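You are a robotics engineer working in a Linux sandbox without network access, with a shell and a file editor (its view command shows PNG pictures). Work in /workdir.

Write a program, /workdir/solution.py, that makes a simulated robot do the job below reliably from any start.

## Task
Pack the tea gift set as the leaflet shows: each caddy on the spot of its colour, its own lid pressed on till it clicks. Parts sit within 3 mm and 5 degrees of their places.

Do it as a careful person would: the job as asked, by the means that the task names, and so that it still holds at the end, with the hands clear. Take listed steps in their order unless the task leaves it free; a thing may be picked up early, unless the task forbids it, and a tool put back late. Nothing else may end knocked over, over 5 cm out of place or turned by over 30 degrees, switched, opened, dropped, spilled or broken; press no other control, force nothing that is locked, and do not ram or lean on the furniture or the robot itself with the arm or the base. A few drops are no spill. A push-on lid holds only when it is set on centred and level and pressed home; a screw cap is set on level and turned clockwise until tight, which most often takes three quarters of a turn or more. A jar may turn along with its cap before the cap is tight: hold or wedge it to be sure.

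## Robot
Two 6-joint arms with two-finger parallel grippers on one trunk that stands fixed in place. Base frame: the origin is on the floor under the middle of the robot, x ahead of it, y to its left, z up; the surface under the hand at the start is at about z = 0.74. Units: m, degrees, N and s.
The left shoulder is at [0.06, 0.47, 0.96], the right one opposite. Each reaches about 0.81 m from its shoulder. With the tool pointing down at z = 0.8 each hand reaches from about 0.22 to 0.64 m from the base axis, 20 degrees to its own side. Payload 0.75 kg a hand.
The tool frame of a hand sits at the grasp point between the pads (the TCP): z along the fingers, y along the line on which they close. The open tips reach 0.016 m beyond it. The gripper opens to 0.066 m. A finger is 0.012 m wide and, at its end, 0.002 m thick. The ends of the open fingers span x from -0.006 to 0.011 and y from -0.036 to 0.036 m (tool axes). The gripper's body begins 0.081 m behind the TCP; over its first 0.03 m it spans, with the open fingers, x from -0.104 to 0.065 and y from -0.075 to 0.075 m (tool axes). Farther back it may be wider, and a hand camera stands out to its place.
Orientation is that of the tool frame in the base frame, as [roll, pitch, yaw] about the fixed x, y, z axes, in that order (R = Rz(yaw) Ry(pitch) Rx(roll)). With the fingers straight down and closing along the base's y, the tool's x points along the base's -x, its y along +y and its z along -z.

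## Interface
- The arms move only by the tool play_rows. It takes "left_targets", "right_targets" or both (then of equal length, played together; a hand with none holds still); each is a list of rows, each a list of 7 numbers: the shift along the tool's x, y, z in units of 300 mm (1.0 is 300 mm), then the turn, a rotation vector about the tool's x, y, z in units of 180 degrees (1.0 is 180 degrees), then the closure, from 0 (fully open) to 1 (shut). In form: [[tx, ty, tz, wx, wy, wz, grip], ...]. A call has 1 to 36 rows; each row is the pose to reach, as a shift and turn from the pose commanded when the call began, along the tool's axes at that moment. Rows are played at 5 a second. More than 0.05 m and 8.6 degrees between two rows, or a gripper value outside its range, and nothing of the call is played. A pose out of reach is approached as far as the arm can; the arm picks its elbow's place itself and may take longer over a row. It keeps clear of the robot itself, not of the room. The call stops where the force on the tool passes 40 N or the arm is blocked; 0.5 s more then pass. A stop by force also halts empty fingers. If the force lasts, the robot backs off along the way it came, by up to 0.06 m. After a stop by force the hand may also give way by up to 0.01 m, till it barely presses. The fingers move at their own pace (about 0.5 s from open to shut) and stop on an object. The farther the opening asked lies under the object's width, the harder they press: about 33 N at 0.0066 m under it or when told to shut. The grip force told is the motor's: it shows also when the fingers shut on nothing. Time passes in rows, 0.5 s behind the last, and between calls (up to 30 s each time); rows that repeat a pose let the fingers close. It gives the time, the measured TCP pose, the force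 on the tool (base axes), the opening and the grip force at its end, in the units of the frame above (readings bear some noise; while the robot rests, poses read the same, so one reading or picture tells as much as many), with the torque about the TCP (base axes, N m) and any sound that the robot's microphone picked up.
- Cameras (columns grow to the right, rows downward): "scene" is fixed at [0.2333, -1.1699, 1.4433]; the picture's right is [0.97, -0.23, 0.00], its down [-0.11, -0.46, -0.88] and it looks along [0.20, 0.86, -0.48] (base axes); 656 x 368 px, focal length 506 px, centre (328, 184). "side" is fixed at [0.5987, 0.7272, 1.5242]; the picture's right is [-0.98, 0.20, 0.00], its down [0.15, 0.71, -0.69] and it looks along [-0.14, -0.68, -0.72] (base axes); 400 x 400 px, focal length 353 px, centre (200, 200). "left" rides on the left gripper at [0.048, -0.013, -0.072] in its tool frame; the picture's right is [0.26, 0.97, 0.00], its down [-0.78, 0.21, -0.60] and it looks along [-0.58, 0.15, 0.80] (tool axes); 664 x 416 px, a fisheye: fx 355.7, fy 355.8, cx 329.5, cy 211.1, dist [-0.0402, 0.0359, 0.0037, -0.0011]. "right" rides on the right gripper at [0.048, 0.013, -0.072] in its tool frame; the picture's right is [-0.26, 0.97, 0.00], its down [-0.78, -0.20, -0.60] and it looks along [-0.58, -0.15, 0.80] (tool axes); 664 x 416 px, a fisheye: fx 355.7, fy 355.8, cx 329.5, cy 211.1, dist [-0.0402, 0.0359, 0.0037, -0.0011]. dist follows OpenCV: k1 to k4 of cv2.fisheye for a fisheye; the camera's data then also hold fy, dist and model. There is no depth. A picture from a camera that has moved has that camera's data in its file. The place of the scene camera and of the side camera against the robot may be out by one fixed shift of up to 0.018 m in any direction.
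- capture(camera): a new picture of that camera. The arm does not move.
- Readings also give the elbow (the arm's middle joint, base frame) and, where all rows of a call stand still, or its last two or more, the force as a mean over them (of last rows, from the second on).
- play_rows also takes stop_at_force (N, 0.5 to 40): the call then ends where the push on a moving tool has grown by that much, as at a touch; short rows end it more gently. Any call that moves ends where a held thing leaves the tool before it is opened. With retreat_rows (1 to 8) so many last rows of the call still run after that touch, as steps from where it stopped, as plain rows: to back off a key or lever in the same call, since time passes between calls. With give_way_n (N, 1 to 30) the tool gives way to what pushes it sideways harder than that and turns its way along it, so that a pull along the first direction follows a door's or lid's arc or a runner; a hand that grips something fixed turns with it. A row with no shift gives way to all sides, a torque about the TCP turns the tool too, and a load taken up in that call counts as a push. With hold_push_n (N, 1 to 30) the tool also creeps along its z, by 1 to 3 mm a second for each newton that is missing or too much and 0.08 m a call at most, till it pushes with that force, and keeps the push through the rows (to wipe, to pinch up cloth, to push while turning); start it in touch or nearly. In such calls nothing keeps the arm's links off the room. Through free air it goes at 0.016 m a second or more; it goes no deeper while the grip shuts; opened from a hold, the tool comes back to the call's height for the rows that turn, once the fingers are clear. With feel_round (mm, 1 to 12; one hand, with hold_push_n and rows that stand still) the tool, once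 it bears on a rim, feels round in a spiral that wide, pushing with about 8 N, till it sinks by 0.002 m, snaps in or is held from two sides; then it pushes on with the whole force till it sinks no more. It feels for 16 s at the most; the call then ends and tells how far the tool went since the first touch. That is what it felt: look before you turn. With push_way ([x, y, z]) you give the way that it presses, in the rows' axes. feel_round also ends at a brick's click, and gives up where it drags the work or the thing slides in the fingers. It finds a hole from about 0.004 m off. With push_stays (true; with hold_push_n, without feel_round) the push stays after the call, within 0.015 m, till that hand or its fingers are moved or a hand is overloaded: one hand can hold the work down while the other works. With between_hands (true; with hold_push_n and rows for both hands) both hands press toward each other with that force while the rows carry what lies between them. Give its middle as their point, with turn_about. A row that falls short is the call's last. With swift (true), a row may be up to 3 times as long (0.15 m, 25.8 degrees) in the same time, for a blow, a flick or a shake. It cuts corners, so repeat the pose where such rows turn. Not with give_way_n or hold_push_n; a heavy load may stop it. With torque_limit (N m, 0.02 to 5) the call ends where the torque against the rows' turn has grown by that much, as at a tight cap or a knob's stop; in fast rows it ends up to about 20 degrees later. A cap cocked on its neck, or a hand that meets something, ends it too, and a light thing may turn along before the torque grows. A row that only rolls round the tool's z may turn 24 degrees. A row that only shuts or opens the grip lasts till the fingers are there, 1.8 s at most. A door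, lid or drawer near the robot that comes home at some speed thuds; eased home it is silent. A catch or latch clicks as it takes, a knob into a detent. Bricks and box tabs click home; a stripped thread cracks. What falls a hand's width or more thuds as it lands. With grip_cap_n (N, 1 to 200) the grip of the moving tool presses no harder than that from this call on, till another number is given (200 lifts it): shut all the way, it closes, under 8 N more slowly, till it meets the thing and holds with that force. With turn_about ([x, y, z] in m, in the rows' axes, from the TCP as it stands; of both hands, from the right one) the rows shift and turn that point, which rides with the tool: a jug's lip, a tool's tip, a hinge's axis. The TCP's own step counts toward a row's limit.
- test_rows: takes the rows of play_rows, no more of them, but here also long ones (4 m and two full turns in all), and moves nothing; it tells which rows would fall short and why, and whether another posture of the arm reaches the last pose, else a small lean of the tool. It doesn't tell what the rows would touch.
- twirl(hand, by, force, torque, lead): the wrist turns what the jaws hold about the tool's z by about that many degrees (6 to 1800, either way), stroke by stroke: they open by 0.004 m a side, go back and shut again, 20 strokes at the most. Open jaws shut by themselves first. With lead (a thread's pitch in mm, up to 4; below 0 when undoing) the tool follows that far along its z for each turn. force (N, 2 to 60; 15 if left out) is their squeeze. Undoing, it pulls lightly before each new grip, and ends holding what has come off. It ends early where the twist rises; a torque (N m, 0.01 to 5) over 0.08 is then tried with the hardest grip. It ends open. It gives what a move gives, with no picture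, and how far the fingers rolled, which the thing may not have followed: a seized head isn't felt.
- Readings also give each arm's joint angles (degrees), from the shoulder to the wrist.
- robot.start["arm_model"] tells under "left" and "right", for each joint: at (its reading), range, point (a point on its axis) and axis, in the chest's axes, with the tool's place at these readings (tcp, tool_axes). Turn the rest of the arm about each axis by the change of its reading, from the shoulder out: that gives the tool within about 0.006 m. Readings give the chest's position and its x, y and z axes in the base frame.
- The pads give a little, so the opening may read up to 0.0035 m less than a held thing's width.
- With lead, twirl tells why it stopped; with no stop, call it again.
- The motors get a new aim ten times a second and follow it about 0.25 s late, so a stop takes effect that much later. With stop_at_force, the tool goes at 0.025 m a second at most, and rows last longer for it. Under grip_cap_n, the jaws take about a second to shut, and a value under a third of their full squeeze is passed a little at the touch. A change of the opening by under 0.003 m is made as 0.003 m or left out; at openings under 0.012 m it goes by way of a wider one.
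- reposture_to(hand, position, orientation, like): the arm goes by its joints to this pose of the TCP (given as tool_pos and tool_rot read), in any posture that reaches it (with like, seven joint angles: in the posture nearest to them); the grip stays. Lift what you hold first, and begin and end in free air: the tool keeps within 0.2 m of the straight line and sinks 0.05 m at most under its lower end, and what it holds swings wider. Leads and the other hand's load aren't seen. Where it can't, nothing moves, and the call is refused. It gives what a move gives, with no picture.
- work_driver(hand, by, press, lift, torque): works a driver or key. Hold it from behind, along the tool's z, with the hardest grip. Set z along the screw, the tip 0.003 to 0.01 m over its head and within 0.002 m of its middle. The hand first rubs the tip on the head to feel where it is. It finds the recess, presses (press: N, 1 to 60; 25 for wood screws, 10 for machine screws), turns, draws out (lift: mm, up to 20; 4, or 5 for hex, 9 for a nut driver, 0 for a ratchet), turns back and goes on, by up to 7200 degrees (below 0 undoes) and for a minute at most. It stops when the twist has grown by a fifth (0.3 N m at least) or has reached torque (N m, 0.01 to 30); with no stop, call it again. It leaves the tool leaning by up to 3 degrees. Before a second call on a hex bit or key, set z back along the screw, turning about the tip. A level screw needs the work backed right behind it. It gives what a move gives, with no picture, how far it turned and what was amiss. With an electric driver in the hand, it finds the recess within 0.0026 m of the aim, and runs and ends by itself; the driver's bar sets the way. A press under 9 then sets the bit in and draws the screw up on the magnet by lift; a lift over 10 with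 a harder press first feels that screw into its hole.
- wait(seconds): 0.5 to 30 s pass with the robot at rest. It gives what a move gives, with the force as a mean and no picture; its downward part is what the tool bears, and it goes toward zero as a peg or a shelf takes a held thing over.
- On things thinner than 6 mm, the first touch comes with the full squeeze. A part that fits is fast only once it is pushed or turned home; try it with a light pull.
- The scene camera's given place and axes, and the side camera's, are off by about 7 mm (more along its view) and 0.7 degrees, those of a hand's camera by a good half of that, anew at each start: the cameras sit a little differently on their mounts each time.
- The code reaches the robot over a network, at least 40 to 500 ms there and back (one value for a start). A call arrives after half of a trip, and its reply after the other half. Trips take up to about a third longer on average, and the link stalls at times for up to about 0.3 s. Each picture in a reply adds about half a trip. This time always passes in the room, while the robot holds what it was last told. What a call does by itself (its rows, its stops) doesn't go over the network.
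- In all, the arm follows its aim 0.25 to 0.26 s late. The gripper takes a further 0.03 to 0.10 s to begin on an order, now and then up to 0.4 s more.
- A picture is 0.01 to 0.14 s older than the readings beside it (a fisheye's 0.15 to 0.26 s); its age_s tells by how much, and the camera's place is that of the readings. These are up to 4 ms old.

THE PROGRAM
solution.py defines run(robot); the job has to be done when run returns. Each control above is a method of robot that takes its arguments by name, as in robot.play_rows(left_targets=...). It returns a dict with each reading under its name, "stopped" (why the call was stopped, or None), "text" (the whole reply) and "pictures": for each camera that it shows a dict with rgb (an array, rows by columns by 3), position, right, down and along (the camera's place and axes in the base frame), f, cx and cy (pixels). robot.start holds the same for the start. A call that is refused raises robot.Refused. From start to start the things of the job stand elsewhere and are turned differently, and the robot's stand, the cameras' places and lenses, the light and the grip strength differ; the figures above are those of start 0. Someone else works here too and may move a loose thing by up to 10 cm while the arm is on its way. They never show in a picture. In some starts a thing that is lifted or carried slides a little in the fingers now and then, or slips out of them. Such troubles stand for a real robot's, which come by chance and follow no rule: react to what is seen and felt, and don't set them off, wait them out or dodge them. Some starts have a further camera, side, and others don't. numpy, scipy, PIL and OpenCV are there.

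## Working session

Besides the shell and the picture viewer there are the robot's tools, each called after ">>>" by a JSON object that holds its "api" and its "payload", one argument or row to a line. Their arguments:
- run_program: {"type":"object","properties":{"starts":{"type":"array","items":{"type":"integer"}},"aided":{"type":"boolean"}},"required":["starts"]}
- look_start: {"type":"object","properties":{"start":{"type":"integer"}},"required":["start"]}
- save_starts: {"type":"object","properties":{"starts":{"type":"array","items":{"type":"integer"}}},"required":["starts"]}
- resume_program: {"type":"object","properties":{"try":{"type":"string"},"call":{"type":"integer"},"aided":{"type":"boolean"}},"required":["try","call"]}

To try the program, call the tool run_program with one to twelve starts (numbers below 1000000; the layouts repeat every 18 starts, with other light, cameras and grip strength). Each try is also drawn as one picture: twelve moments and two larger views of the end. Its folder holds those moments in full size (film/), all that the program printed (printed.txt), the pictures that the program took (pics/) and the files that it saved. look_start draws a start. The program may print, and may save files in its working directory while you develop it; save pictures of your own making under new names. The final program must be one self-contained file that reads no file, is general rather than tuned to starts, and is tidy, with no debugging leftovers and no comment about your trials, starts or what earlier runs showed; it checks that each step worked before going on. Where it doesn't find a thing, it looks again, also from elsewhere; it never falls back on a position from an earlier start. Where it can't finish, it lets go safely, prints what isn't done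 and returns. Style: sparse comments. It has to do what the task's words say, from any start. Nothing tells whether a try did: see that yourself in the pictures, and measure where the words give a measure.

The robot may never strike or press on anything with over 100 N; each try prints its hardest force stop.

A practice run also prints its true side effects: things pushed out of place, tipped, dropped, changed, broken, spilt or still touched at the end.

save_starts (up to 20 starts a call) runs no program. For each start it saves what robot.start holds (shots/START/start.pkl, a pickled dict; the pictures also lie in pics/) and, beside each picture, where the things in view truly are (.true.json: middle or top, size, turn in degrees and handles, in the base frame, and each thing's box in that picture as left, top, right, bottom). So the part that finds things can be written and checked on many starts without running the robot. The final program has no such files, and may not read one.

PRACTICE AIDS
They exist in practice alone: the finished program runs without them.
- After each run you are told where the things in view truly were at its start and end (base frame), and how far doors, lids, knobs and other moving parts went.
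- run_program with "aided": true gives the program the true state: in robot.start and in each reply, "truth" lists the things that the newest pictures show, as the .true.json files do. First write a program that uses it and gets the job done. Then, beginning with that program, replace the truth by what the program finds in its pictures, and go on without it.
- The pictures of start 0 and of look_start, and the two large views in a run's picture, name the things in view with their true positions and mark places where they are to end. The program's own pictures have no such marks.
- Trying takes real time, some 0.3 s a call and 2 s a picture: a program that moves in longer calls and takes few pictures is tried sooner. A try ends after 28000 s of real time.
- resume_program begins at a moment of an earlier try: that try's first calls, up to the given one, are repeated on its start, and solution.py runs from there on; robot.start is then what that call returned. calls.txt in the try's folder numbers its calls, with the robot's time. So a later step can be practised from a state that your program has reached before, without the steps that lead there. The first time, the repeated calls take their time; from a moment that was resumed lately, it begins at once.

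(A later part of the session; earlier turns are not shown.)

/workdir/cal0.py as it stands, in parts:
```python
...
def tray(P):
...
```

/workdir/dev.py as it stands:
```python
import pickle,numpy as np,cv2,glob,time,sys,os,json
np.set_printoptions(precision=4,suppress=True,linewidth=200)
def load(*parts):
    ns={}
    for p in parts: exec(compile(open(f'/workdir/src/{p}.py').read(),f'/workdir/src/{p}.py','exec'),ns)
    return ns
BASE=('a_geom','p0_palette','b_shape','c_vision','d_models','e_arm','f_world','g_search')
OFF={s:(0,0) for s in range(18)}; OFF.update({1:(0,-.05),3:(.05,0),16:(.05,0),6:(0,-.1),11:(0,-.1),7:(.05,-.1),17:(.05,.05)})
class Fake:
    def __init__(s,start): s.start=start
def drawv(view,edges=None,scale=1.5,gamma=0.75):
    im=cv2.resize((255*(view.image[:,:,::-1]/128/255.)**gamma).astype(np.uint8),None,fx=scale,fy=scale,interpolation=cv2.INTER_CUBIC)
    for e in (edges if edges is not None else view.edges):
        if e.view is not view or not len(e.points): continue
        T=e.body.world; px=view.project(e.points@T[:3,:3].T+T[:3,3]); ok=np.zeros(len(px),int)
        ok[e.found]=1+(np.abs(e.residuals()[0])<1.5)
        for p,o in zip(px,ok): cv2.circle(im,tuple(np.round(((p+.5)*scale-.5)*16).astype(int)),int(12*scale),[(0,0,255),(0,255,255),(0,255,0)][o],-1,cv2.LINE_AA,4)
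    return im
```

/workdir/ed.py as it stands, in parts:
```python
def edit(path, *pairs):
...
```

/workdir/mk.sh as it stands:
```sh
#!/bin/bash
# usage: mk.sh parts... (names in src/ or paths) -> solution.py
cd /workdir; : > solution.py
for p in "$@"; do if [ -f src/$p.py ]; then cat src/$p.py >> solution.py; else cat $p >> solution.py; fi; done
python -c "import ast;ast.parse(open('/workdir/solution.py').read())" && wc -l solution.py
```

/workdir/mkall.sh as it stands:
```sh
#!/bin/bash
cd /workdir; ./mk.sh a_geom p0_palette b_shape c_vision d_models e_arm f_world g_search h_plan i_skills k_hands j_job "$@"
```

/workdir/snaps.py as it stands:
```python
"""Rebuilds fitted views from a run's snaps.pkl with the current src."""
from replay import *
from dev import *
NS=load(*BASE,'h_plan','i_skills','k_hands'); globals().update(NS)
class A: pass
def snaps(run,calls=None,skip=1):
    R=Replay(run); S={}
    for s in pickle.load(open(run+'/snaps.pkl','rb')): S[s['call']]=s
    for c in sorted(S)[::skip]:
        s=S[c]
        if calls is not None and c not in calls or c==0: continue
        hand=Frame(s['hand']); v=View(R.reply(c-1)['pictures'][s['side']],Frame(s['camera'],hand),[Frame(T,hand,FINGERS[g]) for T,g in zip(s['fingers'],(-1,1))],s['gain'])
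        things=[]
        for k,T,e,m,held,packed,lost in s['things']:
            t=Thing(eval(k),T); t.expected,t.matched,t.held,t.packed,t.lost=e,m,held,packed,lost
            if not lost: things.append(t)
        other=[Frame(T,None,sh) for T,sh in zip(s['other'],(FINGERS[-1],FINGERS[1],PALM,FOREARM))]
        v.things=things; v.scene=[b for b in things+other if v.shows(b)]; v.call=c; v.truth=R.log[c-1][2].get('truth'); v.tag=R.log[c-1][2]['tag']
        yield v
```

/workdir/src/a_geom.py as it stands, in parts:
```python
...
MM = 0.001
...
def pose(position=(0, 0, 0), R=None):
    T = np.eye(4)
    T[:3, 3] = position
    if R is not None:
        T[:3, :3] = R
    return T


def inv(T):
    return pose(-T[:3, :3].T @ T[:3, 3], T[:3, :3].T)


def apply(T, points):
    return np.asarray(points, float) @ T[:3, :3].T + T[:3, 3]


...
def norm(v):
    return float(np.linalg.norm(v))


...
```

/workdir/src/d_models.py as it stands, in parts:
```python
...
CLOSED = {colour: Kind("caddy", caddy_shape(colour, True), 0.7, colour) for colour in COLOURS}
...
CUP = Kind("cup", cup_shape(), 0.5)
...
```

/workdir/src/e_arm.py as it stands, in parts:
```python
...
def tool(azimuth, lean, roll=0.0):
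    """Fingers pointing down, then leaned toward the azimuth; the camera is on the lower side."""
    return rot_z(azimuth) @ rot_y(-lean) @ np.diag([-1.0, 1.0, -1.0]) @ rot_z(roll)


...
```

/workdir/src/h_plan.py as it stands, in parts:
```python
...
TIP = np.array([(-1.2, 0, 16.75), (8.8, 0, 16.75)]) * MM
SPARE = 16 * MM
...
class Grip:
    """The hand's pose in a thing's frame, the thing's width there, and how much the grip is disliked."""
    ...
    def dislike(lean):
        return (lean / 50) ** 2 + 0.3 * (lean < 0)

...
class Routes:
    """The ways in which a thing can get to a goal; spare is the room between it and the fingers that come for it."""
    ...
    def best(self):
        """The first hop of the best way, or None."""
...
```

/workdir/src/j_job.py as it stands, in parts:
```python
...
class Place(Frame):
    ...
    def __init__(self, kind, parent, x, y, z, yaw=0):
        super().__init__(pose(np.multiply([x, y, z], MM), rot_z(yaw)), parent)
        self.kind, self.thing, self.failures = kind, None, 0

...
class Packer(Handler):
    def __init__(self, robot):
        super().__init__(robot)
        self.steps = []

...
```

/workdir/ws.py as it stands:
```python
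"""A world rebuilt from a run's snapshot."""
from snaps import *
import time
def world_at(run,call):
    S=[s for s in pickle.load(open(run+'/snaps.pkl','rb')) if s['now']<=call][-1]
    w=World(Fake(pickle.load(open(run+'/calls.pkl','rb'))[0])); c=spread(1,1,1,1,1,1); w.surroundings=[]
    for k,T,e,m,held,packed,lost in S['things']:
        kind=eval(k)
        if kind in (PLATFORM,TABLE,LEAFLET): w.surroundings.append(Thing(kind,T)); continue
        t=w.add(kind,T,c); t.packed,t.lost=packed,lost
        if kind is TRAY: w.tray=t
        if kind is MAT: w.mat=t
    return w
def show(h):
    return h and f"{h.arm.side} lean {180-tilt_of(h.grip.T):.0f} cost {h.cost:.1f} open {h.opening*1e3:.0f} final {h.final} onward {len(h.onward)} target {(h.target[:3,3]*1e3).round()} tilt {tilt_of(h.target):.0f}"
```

```bash
cd /workdir; ls runs/033_start5025; ls runs/033_start5025/film | head -20; cat t48.py | head -40; cat > t83.py <<'EOF'
from ws import *
import sys
w=world_at('runs/033_start5025',393)
th=[t for t in w.things if t.kind is CLOSED['blue']][0]
goal=w.tray.T@pose([.033,.033,.008])
print(th.centre, goal[:3,3])
import types
for spare in (SPARE,6*MM):
    r=Routes(w,th,goal,0,spare); print(spare,len(r.here),len(r.there),show(r.best()))
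old=grips_for
import snaps as S
def g2(kind,tumbled=False):
    G=old(kind,tumbled)
    if kind in CLOSED.values():
        G+=[Grip(tool(0,lean),(0,0,50.5),47.6,(lean/50)**2+1) for lean in (0,10,20,28,35,41,47,53)]
    return G
Routes.__init__.__globals__['grips_for']=g2
for spare in (SPARE,6*MM):
    r=Routes(w,th,goal,0,spare); print(spare,len(r.here),len(r.there),show(r.best()))
EOF
export OMP_NUM_THREADS=1; timeout 500 python t83.py 2>&1 | tail
```

```text
calls.pkl
calls.txt
dev.txt
film
film.png
pics
printed.txt
snaps.pkl
solution.py
00_0s.png
01_42s.png
02_76s.png
03_145s.png
04_201s.png
05_295s.png
06_375s.png
07_520s.png
08_646s.png
09_901s.png
10_1061s.png
11_1208s.png
"""end state of each run: true offsets from the places (tray frame from the dividers) and the program's estimate"""
from snaps import *
np.set_printoptions(precision=1,suppress=True,linewidth=220)
ALL={}
for run in sorted(glob.glob('runs/'+sys.argv[1]+'*')):
    if not os.path.exists(run+'/snaps.pkl'): continue
    log=pickle.load(open(run+'/calls.pkl','rb'))[1]; S=pickle.load(open(run+'/snaps.pkl','rb'))
    if 'show' in sys.argv: print([r[2]['truth'] for r in log if r[2].get('truth')][-30][:3]); break
    aud=[s for s in S if 'audit' in log[s['call']-1][2]['tag']]
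    if not aud: continue
    s=aud[-1]; tray=[t[1] for t in s['things'] if t[0]=='TRAY'][0]; T=[]
    for c in range(s['call'],s['call']-12,-1):
        for t in log[c-1][2].get('truth') or []:
            if all(t['name']!=u['name'] or norm(np.subtract(t['centre'],u['centre']))>.02 for u in T): T.append(t)
    div=[t for t in T if 'divider' in t['name']]; est=[apply(inv(tray),t[1][:3,3]) for t in s['things'] if t[0] in('LONG','SHORT')]
    if len(div)<4: print(run,'dividers',len(div)); continue
    o=np.mean([t['centre'][:2] for t in div],0)-np.mean(est,0)[:2]; line=''
    for t in s['things']:
        if t[0][:3] in('CLO','CUP') and t[5]:
            e=apply(inv(tray),t[1][:3,3])[:2]; nom=np.array([.033*np.sign(e[0]),(np.floor(e[1]/.066)+.5)*.066])
            u=min(T,key=lambda u:norm(u['centre'][:2]-o-e)); tr=u['centre'][:2]-o
            if norm(tr-e)>.01: continue
            ALL.setdefault(t[0][:3],[]).append(np.r_[e-tr,tr-nom]*1e3); line+=f' {(tr-nom)*1e3}/{(e-nom)*1e3}'
    print(run[5:],line.replace('  ',' '))
for k,v in ALL.items():
    v=np.array(v); print(k,len(v),'est-true mean',v[:,:2].mean(0),'sd',v[:,:2].std(0),'true mean',v[:,2:].mean(0),'true dist pct',np.percentile(np.linalg.norm(v[:,2:],axis=1),[50,90,100]))
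[0.6225 0.0115 0.7878] [0.6242 0.0098 0.757 ]
0.016 0 0 None
0.006 0 0 None
0.016 5 4 left lean 47 cost 2.6 open 64 final True onward 0 target [624.  10. 757.] tilt 0
0.006 5 4 left lean 47 cost 2.6 open 54 final True onward 0 target [624.  10. 757.] tilt 0
```

```bash
cd /workdir; for r in runs/033_* runs/032_*; do echo "$r $(grep AUDIT $r/dev.txt | tail -1 | sed 's/.*AUDIT//; s/[()'"'"']//g; s/\[//; s/long di.*short d, [0-9.]*, [0-9/]*,//' | cut -c1-220)"; done; grep -E "green|AUDIT" runs/033_start5019/dev.txt | cut -c1-330
```

```text
runs/033_start4075   green c, 0.3, 0/0, blue ca, 0.7, 33/37, orange , 1.1, 30/34, black c, 0.6, 30/35, cup, 0.6, 93/103, cup, 0.2, 107/116, cup, 0.4, 107/112, cup, 0.8, 76/83]
runs/033_start5012   green c, 1.2, 12/13, blue ca, 0.9, 22/32, orange , 1.1, 45/51, black c, 0.5, 10/20, cup, 0.5, 102/115, cup, 0.7, 106/115, cup, 0.5, 80/93, cup, 1.1, 33/41]
runs/033_start5016   green c, 0.4, 0/0, blue ca, 0.5, 31/47, orange , 1.4, 47/50, black c, 1.1, 13/20, cup, 0.6, 110/122, cup, 0.5, 110/118, cup, 0.6, 102/110, cup, 0.7, 80/91]
runs/033_start5017   green c, 0.7, 22/23, blue ca, 1.1, 36/44, orange , 0.9, 43/44, black c, 0.8, 31/40, cup, 0.8, 65/70, cup, 0.5, 117/128, cup, 0.8, 84/102, cup, 0.4, 4/5]
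runs/033_start5018   green c, 1.0, 14/16, blue ca, 1.4, 25/33, orange , 1.4, 24/26, black c, 1.3, 26/38, cup, 0.4, 93/103, cup, 0.6, 95/111, cup, 1.0, 99/105, cup, 0.2, 62/71]
runs/033_start5019   green c, 1.7, 53/68, blue ca, 0.5, 18/48, orange , 0.6, 9/32, black c, 1.1, 18/35, cup, 0.9, 0/0, cup, 0.7, 0/0, cup, 0.9, 3/5, cup, 0.2, 101/115]
runs/033_start5020   green c, 0.1, 15/16, blue ca, 0.9, 24/34, orange , 0.7, 44/48, black c, 0.8, 17/23, cup, 0.6, 105/113, cup, 0.5, 106/113, cup, 0.3, 81/91, cup, 0.9, 28/34]
runs/033_start5021   green c, 0.5, 31/34, blue ca, 0.7, 30/37, orange , 0.3, 51/55, black c, 1.1, 17/21, cup, 0.9, 105/118, cup, 0.6, 121/128, cup, 0.3, 76/94, cup, 0.6, 0/0]
runs/033_start5023   green c, 0.7, 9/9, blue ca, 1.2, 24/36, orange , 0.6, 41/47, black c, 0.3, 23/29, cup, 0.7, 107/114, cup, 1.1, 103/113, cup, 0.7, 84/94, cup, 0.7, 47/53]
runs/033_start5025   green c, 0.5, 15/16, blue ca, 2.7, 28/39, orange , 0.5, 33/33, black c, 0.8, 20/45]
runs/033_start5029   green c, 0.5, 1/2, blue ca, 1.0, 18/24, orange , 0.8, 38/48, black c, 0.8, 14/16, cup, 0.5, 101/112, cup, 0.3, 99/117, cup, 0.2, 101/106, cup, 1.0, 123/130]
runs/033_start5031   green c, 0.8, 0/0, blue ca, 0.5, 29/43, orange , 0.6, 40/42, black c, 0.6, 20/27, cup, 0.5, 106/107, cup, 0.5, 111/112, cup, 0.7, 88/89, cup, 0.8, 62/68]
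runs/032_start5004   green c, 0.9, 0/0, blue ca, 0.7, 25/37, orange , 1.1, 26/29, black c, 0.8, 18/27, cup, 0.4, 88/111, cup, 0.1, 96/109, cup, 0.0, 87/95, cup, 0.7, 57/69]
runs/032_start5005   green c, 0.7, 12/13, blue ca, 1.1, 33/43, orange , 0.1, 29/35, black c, 0.8, 18/30, cup, 0.9, 89/107, cup, 0.6, 97/103, cup, 0.5, 93/93, cup, 0.4, 44/45]
runs/032_start5006   green c, 0.4, 0/0, blue ca, 0.9, 29/41, orange , 0.6, 29/31, black c, 0.5, 20/25, cup, 0.4, 93/102, cup, 0.6, 97/111, cup, 0.8, 90/96, cup, 1.2, 66/73]
runs/032_start5007   green c, 0.7, 18/19, blue ca, 1.7, 27/36, orange , 1.1, 31/41, black c, 0.7, 17/35, cup, 0.4, 107/109, cup, 0.7, 109/111, cup, 1.0, 80/85, cup, 0.4, 15/18]
runs/032_start5008   green c, 1.0, 0/0, blue ca, 0.8, 29/40, orange , 1.4, 26/30, black c, 0.8, 18/24, cup, 0.9, 109/114, cup, 0.7, 107/110, cup, 0.6, 96/98, cup, 0.8, 73/82]
runs/032_start5009   green c, 0.6, 13/14, blue ca, 0.7, 30/45, orange , 0.5, 32/35, black c, 0.8, 13/29, cup, 0.6, 111/114, cup, 1.0, 100/107, cup, 0.6, 93/94, cup, 1.0, 56/57]
runs/032_start5010   green c, 0.5, 0/0, blue ca, 1.5, 25/44, orange , 0.0, 35/37, black c, 0.8, 12/18, cup, 0.2, 106/118, cup, 0.2, 107/119, cup, 1.0, 92/98, cup, 1.2, 87/89]
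runs/032_start5011   green c, 0.7, 29/30, blue ca, 0.9, 37/43, orange , 1.5, 46/51, black c, 0.9, 28/41, cup, 0.1, 50/53, cup, 0.0, 104/112, cup, 0.7, 75/86, cup, 0.5, 0/0]
runs/032_start5012   green c, 0.9, 0/0, blue ca, 0.5, 54/60, black c, 0.8, 21/39]
runs/032_start5013   green c, 1.0, 12/14, blue ca, 0.3, 27/42, orange , 0.4, 44/53, black c, 1.0, 14/23, cup, 0.9, 106/113, cup, 0.5, 104/110, cup, 0.9, 91/92, cup, 0.3, 33/36]
runs/032_start5014   green c, 0.6, 19/21, blue ca, 0.5, 35/41, orange , 0.7, 42/46, black c, 1.3, 13/28, cup, 0.2, 99/109, cup, 0.1, 112/118, cup, 0.3, 106/109, cup, 0.5, 24/27]
runs/032_start5015   green c, 1.1, 13/15, blue ca, 0.6, 26/37, orange , 0.5, 23/32, black c, 0.8, 18/26, cup, 0.6, 108/111, cup, 0.7, 95/97, cup, 0.6, 88/91, cup, 0.4, 60/62]
[46 97s] FOUND [('cover', 576, -366, 0), ('long div', 478, -223, 0), ('short di', 403, -23, 0), ('short di', 363, -23, 0), ('short di', 323, -23, 0), ('green ca', 620, 307, 0), ('blue cad', 443, 283, 0), ('orange c', 302, 125, 0), ('black ca', 344, 299, 0), ('green li', 618, 390, 0), ('blue lid', 519, 363, 0), ('orange l', 517, 
[46 97s] MAT [-0.4 -0.2 -0.  -0.   0.   0. ] ['green', 'blue', 'orange', 'black'] worst []
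[217 466s] PICK green caddy left lean 20 x -0 cost 0.2  open 64 tilt 0 final at [620. 307. 778.] q [-17.  43.  76.   2.  37.  -4.]
[237 500s] ADJUST green caddy 68/102 [ 1.2 -0.8  0.1] 
[255 521s] SITS green caddy [0.8 0.1 0. ] 91/110 
[386 736s] PICK green lid left lean 20 x -0 cost 0.2  open 64 tilt 0 final at [618. 390. 756.] q [-8. 43. 83. -3. 30.  9.]
[405 765s] ADJUST green caddy 56/72 [-1.7  0.4  0.1] 
[424 789s] SITS green caddy [1.3 0.1 0. ] 53/67 
[574 1082s]  vantage left green caddy True [544. 102. 874.]
[575 1082s] SITS green caddy [1.9 0.2 0. ] 57/64 
[580 1103s] AUDIT [('long di', 0.6, '59/83'), ('short d', 1.0, '20/21'), ('short d', 0.8, '24/27'), ('short d', 0.5, '17/21'), ('green c', 1.9, '19/21'), ('blue ca', 3.8, '45/57'), ('orange ', 0.5, '43/50'), ('black c', 1.1, '35/53'), ('cup', 0.6, '15/18'), ('cup', 0.8, '25/30'), ('cup', 0.9, '66/68'), ('cup', 0.2, '117/138')]
[607 1167s]  vantage left green caddy True [563. 115. 873.]
[608 1167s] SITS green caddy [1.7 0.2 0.1] 53/68 
[608 1167s] AUDIT [('long di', 0.6, '32/37'), ('short d', 1.0, '2/2'), ('short d', 0.8, '2/4'), ('short d', 0.4, '4/6'), ('green c', 1.7, '53/68'), ('blue ca', 0.5, '18/48'), ('orange ', 0.6, '9/32'), ('black c', 1.1, '18/35'), ('cup', 0.9, '0/0'), ('cup', 0.7, '0/0'), ('cup', 0.9, '3/5'), ('cup', 0.2, '101/115')]
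```

```bash
cd /workdir; cat runs/033_start5019/printed.txt | head -20; tail -3 runs/033_start5019/calls.txt; ls runs | tail -30 | tr '\n' ' '; ls runs/*.txt runs/*.json 2>/dev/null
```

```text
638 1222.7 s capture
639 1228.2 s play_rows
640 1234.0 s play_rows
031_start4075 031_start4158 031_start4177 031_start4179 031_start4185 031_start4193 032_start5004 032_start5005 032_start5006 032_start5007 032_start5008 032_start5009 032_start5010 032_start5011 032_start5012 032_start5013 032_start5014 032_start5015 033_start4075 033_start5012 033_start5016 033_start5017 033_start5018 033_start5019 033_start5020 033_start5021 033_start5023 033_start5025 033_start5029 033_start5031 
```

```bash
cd /workdir; cat > t84.py <<'EOF'
"""history of packed things' offsets from their places, as estimated"""
from snaps import *
import sys,re
np.set_printoptions(precision=1,suppress=True,linewidth=220)
run,key=sys.argv[1],sys.argv[2]
log=pickle.load(open(run+'/calls.pkl','rb'))[1]; S=pickle.load(open(run+'/snaps.pkl','rb'))
picks=[(int(re.match(r'\[(\d+)',l)[1]),' '.join(l.split()[3:9])) for l in open(run+'/dev.txt') if ' PICK ' in l]
last=None
for s in S:
    tray=[t[1] for t in s['things'] if t[0]=='TRAY']
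    if not tray: continue
    for t in s['things']:
        if key in t[0] and t[0][:2] in('CA','CL') and not t[4] and t[2]>15:
            e=apply(inv(tray[0]),t[1][:3,3])[:2]
            if abs(e[0]-.033)>.01 or abs(e[1])>.12: continue
            nom=np.array([.033,(np.floor(e[1]/.066)+.5)*.066]); d=(e-nom)*1e3
            p=[x for x in picks if x[0]<s['call']][-1][1]
            if last is None or norm(d-last)>.35 or t[3]<.4*t[2]: print(s['call'],s['side'],d,f'{t[3]}/{t[2]}',log[s['call']-1][2]['tag'][1:3],p); last=d
EOF
export OMP_NUM_THREADS=1; python t84.py runs/033_start5019 blue | head -40; echo; python t84.py runs/033_start5017 orange | head -40; echo;  python t84.py runs/033_start5019 green | head -30
```

```text
195 left [-0.2  0.1] 59/106 ('release',) blue caddy left lean 28 x
210 right [-0.6  0.1] 19/25 ('place', 'line_up') orange caddy right lean 20 x
255 left [-0.9 -0.1] 37/50 ('release',) green caddy left lean 20 x
275 right [-0.5  0.1] 28/28 ('pick', 'watch') black caddy right lean 10 x
325 left [-0.9  0.3] 39/53 ('place', 'line_up') blue lid left lean 28 x
329 left [-1.5  0.6] 40/66 ('release',) blue lid left lean 28 x
341 left [-0.  -0.1] 38/67 ('release',) blue lid left lean 28 x
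361 left [ 0.2 -0.4] 25/26 ('place', 'line_up') orange lid left lean 41 x
385 left [-1.1  2. ] 23/49 ('release',) orange lid left lean 41 x
397 left [-2.4  1.8] 14/21 ('place', 'carry') green lid left lean 20 x
401 left [-2.6  2.3] 16/21 ('place', 'line_up') green lid left lean 20 x
405 left [-3.   2.8] 15/25 ('release',) green lid left lean 20 x
469 left [-3.1  2.1] 28/30 ('pick', 'watch') cup left lean 20 x -0
490 left [-2.9  2.5] 28/34 ('release',) cup left lean 20 x -0
575 left [-2.6  2.8] 16/23 ('audit', 'sits') cup right lean 10 x 2
577 left [-3.   3.6] 23/51 ('audit', 'sits') cup right lean 10 x 2
580 right [-3.2  2.2] 45/57 ('audit', 'sits') cup right lean 10 x 2
597 right [ 0.6 -0.4] 38/58 ('release',) blue caddy right lean 35 x
599 right [ 0.1 -0.6] 46/57 ('release',) blue caddy right lean 35 x
602 left [ 0.6 -0.4] 37/54 ('audit',) blue caddy right lean 35 x
608 left [ 0.5 -0.1] 18/48 ('audit', 'sits') blue caddy right lean 35 x

218 right [0.9 0.8] 72/105 ('release',) orange caddy right lean 28 x
224 right [0.5 0.7] 75/106 ('release',) orange caddy right lean 28 x
260 left [0.3 0.1] 18/19 ('place', 'carry') black caddy left lean 0 x
266 left [0.8 0. ] 62/66 ('release',) black caddy left lean 0 x
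271 right [0.7 0.5] 22/23 ('pick', 'watch') black caddy right lean 20 x
277 right [0.3 0.7] 18/30 ('place', 'carry') black caddy right lean 20 x
328 left [0.3 0.2] 35/51 ('place', 'carry') orange lid left lean 41 x
331 left [0.2 0.3] 11/36 ('place', 'line_up') orange lid left lean 41 x
332 left [0.2 0.3] 9/35 ('place',) orange lid left lean 41 x
336 left [ 1.6 -0.6] 44/51 ('release',) orange lid left lean 41 x
346 left [-1.7 -2.1] 40/57 ('release',) orange lid left lean 41 x
352 left [-0.7 -1.9] 43/56 ('release',) orange lid left lean 41 x
369 left [-1.4  0.2] 45/56 ('release',) orange lid left lean 41 x
382 left [-1.3  0.3] 9/24 ('place', 'carry') green lid left lean 20 x
386 left [-2.4  0.2] 10/17 ('place', 'line_up') green lid left lean 20 x
408 left [-3.2 -0. ] 9/17 ('release',) green lid left lean 20 x
455 right [-3.4 -0.4] 28/31 ('release',) black lid right lean 20 x
491 left [-3.4  0.1] 15/18 ('place', 'carry') cup left lean 28 x -2
508 left [-3.3 -0.2] 15/19 ('place', 'carry') cup left lean 10 x 2
534 left [-3.2  0.2] 27/30 ('release',) cup left lean 10 x 2
562 right [-3.2 -0.3] 47/57 ('audit', 'sits') cup right lean 10 x 2
565 left [-3.5 -0. ] 40/45 ('audit', 'sits') cup right lean 10 x 2
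568 right [-3.3 -0.4] 42/50 ('pick', 'watch') orange caddy right lean 28 x
582 right [0.  0.7] 39/55 ('release',) orange caddy right lean 28 x

236 left [ 1.2 -0.8] 68/102 ('release',) green caddy left lean 20 x
253 left [-0.8 -0.1] 72/108 ('release',) green caddy left lean 20 x
310 left [-0.8 -0.8] 38/44 ('pick', 'watch') blue lid left lean 28 x
318 left [-1.2  0.2] 30/37 ('place', 'carry') blue lid left lean 28 x
385 left [-0.5  0.4] 29/36 ('release',) orange lid left lean 41 x
397 left [-1.2  0.2] 67/74 ('place', 'carry') green lid left lean 20 x
405 left [-1.7  0.4] 56/72 ('release',) green lid left lean 20 x
422 left [ 0.7 -1. ] 56/69 ('release',) green lid left lean 20 x
466 right [ 1.4 -1.2] 14/16 ('release',) black lid right lean 20 x
602 left [ 1.4 -1.6] 19/27 ('audit',) blue caddy right lean 35 x
608 left [ 1.3 -1. ] 53/68 ('audit', 'sits') blue caddy right lean 35 x
```

```bash
cd /workdir; export OMP_NUM_THREADS=1; for p in 031 030 029 028; do timeout 250 python t48.py $p 2>&1 | tail -2; done
```

```text
CUP 10 est-true mean [-0.1 -0.1] sd [0.2 0.3] true mean [0. 0.] true dist pct [0.8 1.2 1.4]
CLO 2 est-true mean [ 0.7 -0. ] sd [0.4 0. ] true mean [-0.7 -0.3] true dist pct [0.9 1.4 1.5]
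CLO 44 est-true mean [ 0.  -0.1] sd [0.6 0.4] true mean [-0.1  0.2] true dist pct [0.9 1.7 2.3]
CUP 44 est-true mean [-0.2 -0.1] sd [0.5 0.4] true mean [0.  0.1] true dist pct [0.7 1.5 1.7]
CLO 36 est-true mean [-0.2 -0. ] sd [0.4 0.4] true mean [ 0.1 -0. ] true dist pct [0.7 1.3 1.8]
CUP 36 est-true mean [-0.3 -0.1] sd [0.3 0.4] true mean [ 0.3 -0. ] true dist pct [0.7 1.2 1.4]
CLO 40 est-true mean [-0.5  0.2] sd [1.1 0.7] true mean [ 0.5 -0.3] true dist pct [0.9 2.4 5.3]
CUP 39 est-true mean [-0.5  0.1] sd [1.  0.5] true mean [ 0.3 -0.1] true dist pct [0.8 1.6 3.9]
```

```bash
cd /workdir; cat ed.py; python - <<'EOF'
from ed import edit
edit('h_plan','''        grips += [Grip(tool(0, lean), (0, 0, 40), width, dislike(lean) + 0.7) for lean in (28, 35, 41, 47)]
''','''        grips += [Grip(tool(0, lean), (0, 0, 40), width, dislike(lean) + 0.7) for lean in (28, 35, 41, 47)]
    if kind in CLOSED.values():
        grips += [Grip(tool(0, lean), (0, 0, 50.5), width, dislike(lean) + 0.7) for lean in leans[:8]]
''')
EOF
./mkall.sh exp/log.py; cat > t83.py <<'EOF'
from ws import *
import sys
for run in sys.argv[1:]:
    log=pickle.load(open(run+'/calls.pkl','rb'))[1]; S=pickle.load(open(run+'/snaps.pkl','rb'))
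    aud=[s for s in S if 'audit' in log[s['call']-1][2]['tag']][-1]
    w=world_at(run,aud['now']); line=f'{run[9:]} {(w.tray.T[:2,3]*1e3).round()}'
    for th in w.things:
        if th.kind in CLOSED.values() or th.kind is CUP:
            e=apply(inv(w.tray.T),th.T[:3,3]); goal=w.tray.T@pose([.033*np.sign(e[0]),(np.floor(e[1]/.066)+.5)*.066,.008])
            for spare in (SPARE,6*MM):
                r=Routes(w,th,goal,0,spare); h=r.best()
                if h: break
            line+=f' | {th.kind.name[:3]} '+(f'{len(r.here)} z{apply(h.grip.T,TIP)[:,2].min()*1e3:.0f} o{h.opening*1e3:.0f}{"" if h.final else " RELAY"}' if h else 'NONE')
    print(line,flush=True)
EOF
export OMP_NUM_THREADS=1; timeout 550 python t83.py runs/033_start4075 runs/033_start5016 runs/033_start5017 runs/033_start5020 runs/033_start5021 runs/033_start5029 runs/032_start5005 runs/032_start5007 runs/032_start5010 runs/032_start5011 2>&1 | tail -12
```

```text
def edit(path, *pairs):
    p='/workdir/src/'+path+'.py' if '/' not in path else '/workdir/'+path; s=open(p).read()
    for a,b in zip(pairs[::2],pairs[1::2]):
        if isinstance(a,tuple):
            i=s.index(a[0]); j=s.index(a[1],i) if a[1] else len(s); s=s[:i]+b+s[j:]; continue
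        assert s.count(a)==1,(path,a,s.count(a))
        s=s.replace(a,b)
    open(p,'w').write(s)
2587 solution.py
start4075 [ 595. -120.] | gre 4 z51 o64 | blu 7 z50 o64 | ora 12 z50 o64 | bla 19 z34 o64 | cup 12 z34 o65 | cup 10 z34 o65 | cup 11 z34 o65 | cup 9 z34 o65
start5016 [547. -21.] | gre 18 z34 o64 | blu 11 z50 o64 | ora 13 z50 o64 | bla 18 z34 o64 | cup 14 z34 o65 | cup 16 z34 o65 | cup 16 z34 o65 | cup 12 z34 o65
start5017 [537. -21.] | gre 19 z34 o64 | blu 12 z50 o64 | ora 13 z50 o64 | bla 21 z34 o64 | cup 16 z34 o65 | cup 16 z34 o65 | cup 17 z34 o65 | cup 13 z34 o65
start5020 [593. -19.] | gre 14 z34 o64 | blu 5 z50 o64 | ora 5 z50 o64 | bla 16 z34 o64 | cup 10 z34 o65 | cup 12 z34 o65 | cup 11 z34 o65 | cup 10 z34 o65
start5021 [590.  29.] | gre 17 z34 o64 | blu 7 z50 o64 | ora 4 z50 o64 | bla 13 z34 o64 | cup 10 z34 o65 | cup 12 z34 o65 | cup 14 z34 o65 | cup 11 z34 o65
start5029 [ 595. -122.] | gre 4 z51 o64 | blu 7 z50 o64 | ora 11 z50 o64 | bla 19 z34 o64 | cup 11 z34 o65 | cup 10 z34 o65 | cup 12 z34 o65 | cup 9 z34 o65
start5005 [544. -65.] | gre 20 z34 o64 | blu 13 z50 o64 | ora 16 z50 o64 | bla 21 z34 o64 | cup 11 z34 o65 | cup 16 z34 o65 | cup 16 z34 o65 | cup 15 z34 o65
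start5007 [590. -24.] | gre 13 z34 o64 | blu 5 z50 o64 | ora 7 z50 o64 | bla 16 z34 o64 | cup 11 z34 o65 | cup 12 z34 o65 | cup 10 z34 o65 | cup 13 z34 o65
start5010 [ 543. -119.] | gre 19 z50 o64 | blu 14 z34 o64 | ora 20 z34 o64 | bla 23 z34 o64 | cup 16 z34 o65 | cup 11 z34 o65 | cup 15 z34 o65 | cup 11 z34 o65
start5011 [ 596. -121.] | gre 4 z50 o64 | blu 6 z50 o64 | ora 12 z50 o64 | bla 18 z34 o64 | cup 10 z34 o65 | cup 11 z34 o65 | cup 12 z34 o65 | cup 9 z34 o65
```

```bash
cd /workdir; cat > t85.py <<'EOF'
"""how well the last audit's two tray views show each round thing"""
from snaps import *
import sys
N=0;C=collections.Counter()
for run in sorted(sum((glob.glob('runs/'+p+'*') for p in sys.argv[1:]),[])):
    log=pickle.load(open(run+'/calls.pkl','rb'))[1]; S=pickle.load(open(run+'/snaps.pkl','rb'))
    aud=[s for s in S if log[s['call']-1][2]['tag'][-1]=='audit'][-2:]
    line=''
    for k,t in enumerate(aud[-1]['things']):
        if t[0][:3] in('CLO','CUP'):
            b=max((s['things'][k] for s in aud),key=lambda t:t[3]); line+=f' {t[0][8:11] or "cup"} {b[3]}/{b[2]}'
    print(run[9:],line)
EOF
export OMP_NUM_THREADS=1; timeout 550 python t85.py 032 033 | head -30; grep -n "def matched" -A8 src/c_vision.py; grep -n "def rest_spread" -A14 src/g_search.py
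```

```text
start5004  gre 20/24 blu 25/32 ora 30/38 bla 18/27 cup 96/109 cup 93/109 cup 88/111 cup 90/102
start5005  gre 20/22 blu 41/44 ora 33/41 bla 18/30 cup 89/107 cup 114/133 cup 116/132 cup 97/103
start5006  gre 22/29 blu 29/41 ora 31/41 bla 20/25 cup 88/108 cup 97/111 cup 103/115 cup 93/102
start5007  gre 35/41 blu 31/42 ora 34/44 bla 17/35 cup 117/131 cup 109/111 cup 107/109 cup 121/133
start5008  gre 28/30 blu 36/43 ora 35/41 bla 18/24 cup 109/114 cup 98/109 cup 103/113 cup 107/110
start5009  gre 22/25 blu 30/45 ora 32/35 bla 13/29 cup 111/114 cup 106/119 cup 100/107 cup 108/113
start5010  gre 17/20 blu 30/35 ora 36/39 bla 12/18 cup 104/123 cup 106/118 cup 117/137 cup 107/119
start5011  gre 29/30 blu 40/44 ora 46/51 bla 28/41 cup 104/112 cup 55/60 cup 103/124 cup 97/123
start5012  cup 32/34 cup 16/23 cup 0/0 cup 8/9
start5013  gre 26/34 blu 35/50 ora 44/53 bla 14/23 cup 106/113 cup 112/123 cup 107/116 cup 104/110
start5014  gre 23/32 blu 35/41 ora 42/46 bla 13/17 cup 112/118 cup 106/109 cup 99/109 cup 114/120
start5015  gre 22/25 blu 32/37 ora 32/36 bla 18/26 cup 114/130 cup 108/111 cup 108/138 cup 95/97
start4075  gre 21/28 blu 35/43 ora 30/42 bla 30/35 cup 133/149 cup 107/116 cup 93/103 cup 122/136
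start5012  gre 26/26 blu 36/43 ora 45/51 bla 10/20 cup 106/115 cup 103/122 cup 96/107 cup 98/111
start5016  gre 32/37 blu 36/43 ora 47/50 bla 14/15 cup 104/120 cup 102/110 cup 110/118 cup 110/122
start5017  gre 22/23 blu 36/44 ora 43/44 bla 31/40 cup 117/128 cup 106/118 cup 117/122 cup 65/70
start5018  gre 26/32 blu 25/33 ora 30/39 bla 26/38 cup 95/111 cup 93/103 cup 98/112 cup 102/118
start5019  gre 19/27 blu 37/54 ora 40/45 bla 15/21 cup 105/109 cup 104/119 cup 113/119 cup 103/112
start5020  gre 16/23 blu 24/36 ora 44/48 bla 17/23 cup 100/112 cup 112/131 cup 106/113 cup 105/113
start5021  gre 31/34 blu 43/49 ora 51/55 bla 17/21 cup 101/114 cup 98/113 cup 121/128 cup 105/118
start5023  gre 21/23 blu 27/31 ora 41/41 bla 23/29 cup 107/114 cup 99/116 cup 103/113 cup 86/100
start5025  gre 25/29 blu 29/32 ora 35/43 cup 0/0 cup 24/28 cup 0/0 cup 48/56
start5029  gre 24/24 blu 31/34 ora 38/48 bla 14/16 cup 101/112 cup 99/117 cup 123/130 cup 101/106
start5031  gre 23/28 blu 36/40 ora 40/42 bla 20/27 cup 99/109 cup 105/112 cup 106/107 cup 111/112
192:    def matched(self, within=1.5):
193-        return int((np.abs(self.residuals()[0]) < within).sum())
194-
195-
196-def fit(views, scene, reaches, free, cov):
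197-    """Moves the free frames, within their joint covariance, till the bodies' edges match the views.
198-
199-    reaches tells for each body how many pixels off its edges may be at first.
200-    Returns the edges and the frames' new covariance.
75:def rest_spread(world, kind, T, across):
76-    """How uncertain a resting pose is; a thing that stands on flat ground can only be off along it."""
77-    edge = overhang(world.mat, T[:2, 3] + 0.018 * DIRECTIONS[44:56, :2])[0] if kind.round else np.zeros(1)
78-    if edge.max() > 0 and edge.min() < 0.013 and tilt_of(T) < 45:
79-        return spread(across, across, 2.5, 7, 7, 1)
80-    if tilt_of(T) > 2.5 or (kind is not TRAY and T[2, 3] > ground(world, T[:2, 3]) + 2.5 * MM):
81-        return spread(across, across, 3, *[8 if kind.round else 4] * 3)
82-    return spread(across, across, 0.15, 0.1, 0.1, 1 if kind.round else across)
83-
84-
85-def candidates(world, kind, low, high):
86-    """Sets of poses in which the kind may rest within a rectangle, the likelier set first."""
87-    if kind is TRAY or kind is COVER:
88-        yield level_poses(lattice(low, high, 0.014), range(-64, 65, 8) if kind is TRAY else range(0, 180, 8))
89-    elif not kind.round:
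```

```bash
cd /workdir; cat snaps.py; cat replay.py; sed -n 60,254p src/c_vision.py
```

```text
"""Rebuilds fitted views from a run's snaps.pkl with the current src."""
from replay import *
from dev import *
NS=load(*BASE,'h_plan','i_skills','k_hands'); globals().update(NS)
class A: pass
def snaps(run,calls=None,skip=1):
    R=Replay(run); S={}
    for s in pickle.load(open(run+'/snaps.pkl','rb')): S[s['call']]=s
    for c in sorted(S)[::skip]:
        s=S[c]
        if calls is not None and c not in calls or c==0: continue
        hand=Frame(s['hand']); v=View(R.reply(c-1)['pictures'][s['side']],Frame(s['camera'],hand),[Frame(T,hand,FINGERS[g]) for T,g in zip(s['fingers'],(-1,1))],s['gain'])
        things=[]
        for k,T,e,m,held,packed,lost in s['things']:
            t=Thing(eval(k),T); t.expected,t.matched,t.held,t.packed,t.lost=e,m,held,packed,lost
            if not lost: things.append(t)
        other=[Frame(T,None,sh) for T,sh in zip(s['other'],(FINGERS[-1],FINGERS[1],PALM,FOREARM))]
        v.things=things; v.scene=[b for b in things+other if v.shows(b)]; v.call=c; v.truth=R.log[c-1][2].get('truth'); v.tag=R.log[c-1][2]['tag']
        yield v
"""Replays a run's calls offline. own=True uses the run's own solution.py, else the current src."""
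import pickle,glob,os,sys,re,numpy as np,cv2
from dev import drawv
from mont import montage
class End(BaseException): pass
def tag(name):
    f=sys._getframe(2); N=[]
    while f: N.append(f.f_code.co_name); f=f.f_back
    N=[n for n in N[::-1] if n in ('survey','search','pick','place','recover','inspect','watch','travel','settle','jaws','check_hold','carry','line_up','press','rest','release','withdraw','park','sync','sits','vantage','audit')]
    return (name,*N)
class Replay:
    class Refused(Exception): pass
    def __init__(s,run,upto=10**9):
        s.start,s.log=pickle.load(open(run+'/calls.pkl','rb')); s.i=0; s.upto=upto; s.own=True; s.seen=[]; s.tags=[l[2].get('tag') for l in s.log]
        s.files={}; fs=sorted(f for f in glob.glob(run+'/pics/*.png') if not os.path.basename(f).startswith('000')); fs.sort(key=lambda f:int(os.path.basename(f).split('_')[0])); k=0
        for i,(n,kw,rep) in enumerate(s.log):
            for c in rep['pictures']: s.files[i,c]=fs[k]; k+=1
    def reply(s,i):
        n,kw,rep=s.log[i]
        return {**rep,'pictures':{c:{**p,'rgb':cv2.imread(s.files[i,c])[:,:,::-1].copy()} for c,p in rep['pictures'].items()}}
    def __getattr__(s,name):
        def call(**k):
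            t=tag(name)
            if s.own: s.seen.append(t)
            elif s.i<len(s.log) and s.tags[s.i]!=t:
                same=[j for j in range(s.i-1,max(s.i-8,0),-1) if s.tags[j]==t]
                ahead=[j for j in range(s.i,min(s.i+14,len(s.log))) if s.tags[j]==t]
                if same and all(x[0]==t[0] or x[1:3]==t[1:3] for x in s.tags[same[0]:s.i]) and len({x[1:3] for x in s.tags[same[0]:s.i]})==1:
                    return s.reply(max(j for j in range(s.i) if s.log[j][0]==name))
                if not ahead: print('DIVERGED at',s.i+1,t,s.tags[s.i]); raise End
                s.i=ahead[0]
            if s.i>=min(len(s.log),s.upto): raise End
            if s.log[s.i][0]!=name: print('DIVERGED at',s.i+1,name,s.log[s.i][0]); raise End
            s.i+=1; return s.reply(s.i-1)
        return call
def namespace(run,own=True,extra=('exp/log.py',)):
    ns={'NOFILE':1}
    if own: src=open(run+'/solution.py').read()
    else: src=''.join(open(f'/workdir/src/{p}.py').read() for p in open('/workdir/mkall.sh').read().split('mk.sh')[1].split('"')[0].split())+''.join(open('/workdir/'+e).read() for e in extra)
    cwd=os.getcwd(); os.chdir(run); open('/tmp/replayed.py','w').write(src)
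    exec(compile(src,'/tmp/replayed.py','exec'),ns); os.chdir(cwd)
    return ns
def play(run,upto=10**9,own=True,draw=(),quiet=True,ns=None,hook=None,scale=1.5):
    ns=ns or namespace(run,own); R=Replay(run,upto); shots={}; box={}
    if not own:
        R.own=False
        if R.tags[0] is None:
            if not os.path.exists(run+'/tags.pkl'):
                n0=namespace(run); n0['say']=lambda *a:None; n0['print']=lambda *a:None; R0=Replay(run)
                try: n0['run'](R0)
                except End: pass
                pickle.dump(R0.seen,open(run+'/tags.pkl','wb'))
            R.tags=pickle.load(open(run+'/tags.pkl','rb')); R.log=R.log[:len(R.tags)]
    ns['POS']=R
    if quiet: ns['say']=lambda *a:None
    W=ns['World']; learn=W.learn; init=W.__init__
    def init2(self,*a): box['w']=self; init(self,*a)
    def learn2(self,view,*a,**k):
        r=learn(self,view,*a,**k); box['view']=view
        if R.i in draw: shots[R.i]=drawv(view,getattr(view,'edges',[]),scale)
        if hook: hook(R.i,self,view)
        return r
    W.learn=learn2; W.__init__=init2
    try: ns['run'](R)
    except End: pass
    W.learn=learn; W.__init__=init
    return ns,box.get('w'),box.get('view'),shots
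if __name__=='__main__':
    run=sys.argv[1]; draw=[int(a) for a in sys.argv[2].split(',')]; own='cur' not in sys.argv
    ns,w,v,shots=play(run,max(draw),own,draw,quiet='say' not in sys.argv,scale=1.5 if len(draw)<=4 else 1)
    montage(list(shots.values()),2 if len(shots)<=4 else 3,'v/r.png',1.0,list(shots))
        return np.stack(np.meshgrid(*(np.arange(step / 2 - 0.5, n, step) for n in self.size)), -1)

    def weigh(self, scene=()):
        """Rates each pixel for each material against the bare ground and against what the scene would show there."""
        tone = np.float32(tones(cv2.resize(self.image, self.size // 2, interpolation=cv2.INTER_AREA) * self.gain / 128))
        off = [np.square((tone - usual) / width).sum(-1) for usual, width in np.float32([*zip(TONE, TONE_WIDTH)])]
        likeness = [np.exp(np.minimum.reduce([off[k] for k in shades]) / -12) for shades in SHADES]
        known = np.maximum(likeness[MATERIAL["mat"]], likeness[MATERIAL["table"]]).clip(0.2)
        depth, material = self.render(scene)
        for k in np.unique(material[material > MATERIAL["hidden"]]):
            known = np.maximum(known, likeness[int(k)] * cv2.dilate(np.uint8(material == k), np.ones((5, 5))))
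        self.evidence = np.int8([100 * cv2.dilate(layer - known, np.ones((2, 2))) for layer in likeness])
        self.depth = cv2.erode(depth, np.ones((3, 3))) * ((material != MATERIAL["any"]) | (depth > 1))

    def render(self, scene):
        """Coarse pictures of the scene's depth and materials."""
        grid = self.grid(6)
        layers = self.cast(self.rays(grid.reshape(-1, 2)), scene)[:2]
        return [cv2.resize(np.float32(layer).reshape(grid.shape[:2]).clip(0, 99), self.size // 2,
                           interpolation=cv2.INTER_NEAREST_EXACT) for layer in layers]

    def mask(self, body):
        """Leaves what a body covers out of searches."""
        self.depth[self.render([body])[0] < 1] = 0

    def shows(self, body):
        centre = apply(body.world, body.shape.middle)
        off = math.asin(min(1.0, body.shape.radius / norm(centre - self.eye))) / DEG
        return off > 60 or angle(centre - self.eye, self.frame.world[:3, 2]) < 62 + off

    def _bent(self, theta):
        return theta * np.polyval([*self.dist[::-1], 1], theta * theta)

    def project(self, points):
        T = self.frame.world
        local = (points - T[:3, 3]) @ T[:3, :3]
        off = np.maximum(np.hypot(local[..., 0], local[..., 1]), 1e-9)
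        theta = np.minimum(np.arctan2(off, local[..., 2]), 1.4)
        return local[..., :2] * (self._bent(theta) / off)[..., None] * self.focal + self.centre

    def rays(self, pixels):
        flat = (pixels - self.centre) / self.focal
        bent = np.maximum(np.hypot(flat[..., 0], flat[..., 1]), 1e-9)
        table = np.linspace(0, 1.4, 400)
        theta = np.interp(bent, self._bent(table), table)
        local = np.concatenate([flat * (np.sin(theta) / bent)[..., None], np.cos(theta)[..., None]], -1)
        return local @ self.frame.world[:3, :3].T

    @property
    def eye(self):
        return self.frame.world[:3, 3]

    def inside(self, pixels, margin=2):
        return np.all((pixels >= margin) & (pixels <= self.size - 1 - margin), -1)

    def sample(self, pixels):
        flat = pixels.reshape(-1, 2).astype(np.float32)
        padded = np.vstack([flat, np.zeros((512 - len(flat) % 512, 2), np.float32)]).reshape(-1, 512, 2)
        values = cv2.remap(self.image, padded, None, cv2.INTER_LINEAR, borderMode=cv2.BORDER_REPLICATE)
        return values.reshape(-1, 3)[:len(flat)].reshape(*pixels.shape[:-1], 3) * self.gain / 128

    def cast(self, rays, scene):
        """Depth, material and index of the body that each ray meets first."""
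        depth = np.full(len(rays), np.inf)
        material, owner = np.zeros(len(rays), int), np.full(len(rays), -1)
        for k, body in enumerate([*scene, *self.fingers]):
            T = body.world
            d, m = body.shape.cast((self.eye - T[:3, 3]) @ T[:3, :3], rays @ T[:3, :3])
            nearer = d < depth
            depth[nearer], material[nearer], owner[nearer] = d[nearer], m[nearer], k
        return depth, material, owner


class Edges:
    """The colour edges of one body that a view should show, and where they were found."""

    def __init__(self, view, body, scene, reach):
        self.view, self.body, self.reach = view, body, reach
        T = body.world
        points, tangents = body.shape.outline(apply(inv(T), view.eye))
        world = apply(T, points)
        pixels = view.project(world)
        keep = np.flatnonzero(view.inside(pixels, 5))
        distance = np.linalg.norm(world[keep] - view.eye, axis=1)
        keep = keep[view.cast(unit(world[keep] - view.eye), scene)[0] > distance - 1.5 * MM]
        along = view.project(world[keep] + MM * tangents[keep] @ T[:3, :3].T) - pixels[keep]
        normals = unit(along)[:, ::-1] * [1, -1]
        probes = pixels[keep, None] + np.array([-2.6, -0.7, 0.7, 2.6])[:, None] * normals[:, None]
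        sides, owners = (a.reshape(-1, 4) for a in view.cast(view.rays(probes.reshape(-1, 2)), scene)[1:])
        own = owners == [*scene, *view.fingers].index(body)
        clean = (sides[:, 0] == sides[:, 1]) & (sides[:, 2] == sides[:, 3]) & (sides[:, 1] != sides[:, 2])
        clean &= ((sides != MATERIAL["hidden"]) & (own | (sides != MATERIAL["finger"]))).all(1)
        clean &= own.any(1) & (np.linalg.norm(along, axis=1) > 0.15)
        cells = np.column_stack([np.round(pixels[keep] / 4), sides[:, 1:3].min(1), sides[:, 1:3].max(1)])[clean]
        chosen = np.flatnonzero(clean)[np.unique(cells, axis=0, return_index=True)[1]]
        self.points, self.pixels = points[keep][chosen], pixels[keep][chosen]
        self.normals, self.sides, self.own = normals[chosen], sides[chosen, 1:3], own[chosen, 1:3]
        self._search(int(reach))

    def _search(self, reach):
        steps = np.arange(-reach - 3, reach + 4, dtype=float)
        line = self.pixels[:, None] + steps[:, None] * self.normals[:, None]
        across = self.normals[:, None, ::-1] * [1.3, -1.3]
        rgb = sum(self.view.sample(line + k * across) for k in (-1, 0, 1)) / 3
        tone = tones(rgb)
        before, after = (tone[:, :-6] + tone[:, 1:-5]) / 2, (tone[:, 6:] + tone[:, 5:-1]) / 2
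        first, second = self.sides[:, :1], self.sides[:, 1:]
        fits, crossed = (misfit(before, first), misfit(after, second)), (misfit(before, second), misfit(after, first))
        # What lies behind a body may be in deep shade, so long as it differs from the body.
        cost = sum(np.where(self.own[:, k, None] | (crossed[k] < fits[1 - k] + 6), fits[k],
                            misfit(side, self.sides[:, k, None], True)) for k, side in enumerate((before, after)))
        swapped = sum(crossed)
        slope = np.linalg.norm(np.square(rgb[:, 2:]) - np.square(rgb[:, :-2]), axis=2)
        low, mid, high = slope[:, 1:-3], slope[:, 2:-2], slope[:, 3:-1]
        contrast = np.linalg.norm((after - before) * [1, 1.5, 1.5], axis=2)
        good = (mid >= low) & (mid > high) & (mid > 350) & (contrast > 0.1) & (cost < 22) & (cost < swapped + 1)
        good &= self.view.inside(line[:, 3:-3], 3)
        score = cost - 8 * np.minimum(contrast, 0.6) + 4 * np.square(steps[3:-3] / reach)
        best = np.where(good, score, np.inf).argmin(1) if len(good) else np.zeros(0, int)
        each = np.arange(len(best))
        low, mid, high = low[each, best], mid[each, best], high[each, best]
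        self.offsets = steps[3:-3][best] + 0.5 * (high - low) / np.maximum(2 * mid - low - high, 1e-6)
        self.found = good[each, best]
        self.expected = int(np.sum(self.found | (rgb[:, reach:reach + 7].mean(2).max(1) > DARK)))

    def residuals(self):
        """Pixel residuals, their gradients by the world points, and those points."""
        world = apply(self.body.world, self.points[self.found])
        moved = self.view.project(world + np.vstack([np.zeros(3), 1e-5 * np.eye(3)])[:, None])
        along = ((moved - self.pixels[self.found]) * self.normals[self.found]).sum(2)
        return along[0] - self.offsets[self.found], (along[1:] - along[0]).T / 1e-5, world

    def matched(self, within=1.5):
        return int((np.abs(self.residuals()[0]) < within).sum())


def fit(views, scene, reaches, free, cov):
    """Moves the free frames, within their joint covariance, till the bodies' edges match the views.

    reaches tells for each body how many pixels off its edges may be at first.
    Returns the edges and the frames' new covariance.
    """
    start, prior = [frame.T for frame in free], np.linalg.inv(cov)
    passes = 2 + max(0, math.ceil(math.log(max(reaches.values(), default=3) / 5, 1.8)))
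    edges, info = [], prior
    for level in range(passes):
        edges = [Edges(view, body, scene, max(3, reach / 1.8 ** level))
                 for view in views for body, reach in reaches.items()]
        for share in np.geomspace(1 / 2, 1 / 6, 4):
            info = prior.copy()
            pull = prior @ np.concatenate([gap(T, frame.T) for T, frame in zip(start, free)])
            for edge in (e for e in edges if e.found.any()):
                residual, gradient, world = edge.residuals()
                J = np.zeros((len(residual), len(pull)))
                for k, frame in enumerate(free):
                    sign = edge.body.within(frame) - edge.view.frame.within(frame)
                    if sign:
                        R = np.eye(3) if frame.parent is None else frame.parent.world[:3, :3]
                        lever = np.cross(world - frame.world[:3, 3], gradient)
                        J[:, 6 * k:6 * k + 6] = sign * np.hstack([gradient @ R, lever @ R])
                width = max(0.6, share * edge.reach)
                weight = 1 / np.square(1 + np.square(residual / (2 * width))) / (0.5 + len(residual) / 60)
                info += (J.T * weight) @ J
                pull -= J.T @ (weight * residual)
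            for frame, step in zip(free, np.linalg.solve(info, pull).reshape(-1, 6)):
                frame.T = nudged(frame.T, step)
    return edges, np.linalg.inv(info)


def hollowness(view, points, scene):
    """Above zero where the brightness at the points varies more than it does on a flat face."""
    pixels, distance = view.project(points), np.linalg.norm(points - view.eye, axis=1)
    clear = view.inside(pixels) & (view.cast(unit(points - view.eye), scene)[0] > distance - 2 * MM)
    brightness = np.log(view.sample(pixels).mean(1) + 3)[clear]
    return clear.mean() * min(np.ptp(np.percentile(brightness, (10, 90))) - 0.36, 0.3) if clear.any() else 0.0


def agreement(views, shape, poses, skip=1, caution=16):
    """How well the views' colours bear out the shape at each pose, from -1 to 1; caution favours what shows in full."""
    R, total, count = poses[:, :3, :3], np.zeros(len(poses)), np.zeros(len(poses))
    middles = R @ shape.middle + poses[:, :3, 3]
    for view in views:
        distance = np.linalg.norm(view.eye - middles, axis=1)
        seen = np.flatnonzero(view.inside(view.project(middles), -20) & (distance < 0.55))
        nearest = (np.einsum("nij,ni->nj", R[seen], view.eye - middles[seen]) @ DIRECTIONS.T).argmax(1)
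        for k in np.unique(nearest):
            group, (points, material, area) = seen[nearest == k], shape.look(k)
            points = points[::skip] @ R[group].transpose(0, 2, 1) + poses[group, None, :3, 3]
            pixels = view.project(points)
            x, y = np.moveaxis(np.clip(pixels / 2 + 0.25, 0, view.size // 2 - 1).astype(int), -1, 0)
            clear = view.inside(pixels) & (np.linalg.norm(points - view.eye, axis=2) < view.depth[y, x] + 0.015)
            weight = clear * skip * np.minimum(0.33 / distance[group, None], 1) ** 2
            total[group] += area * (view.evidence[material[::skip], y, x] * weight).sum(1)
            count[group] += weight.sum(1)
    return total / 100 / (count + caution)
```

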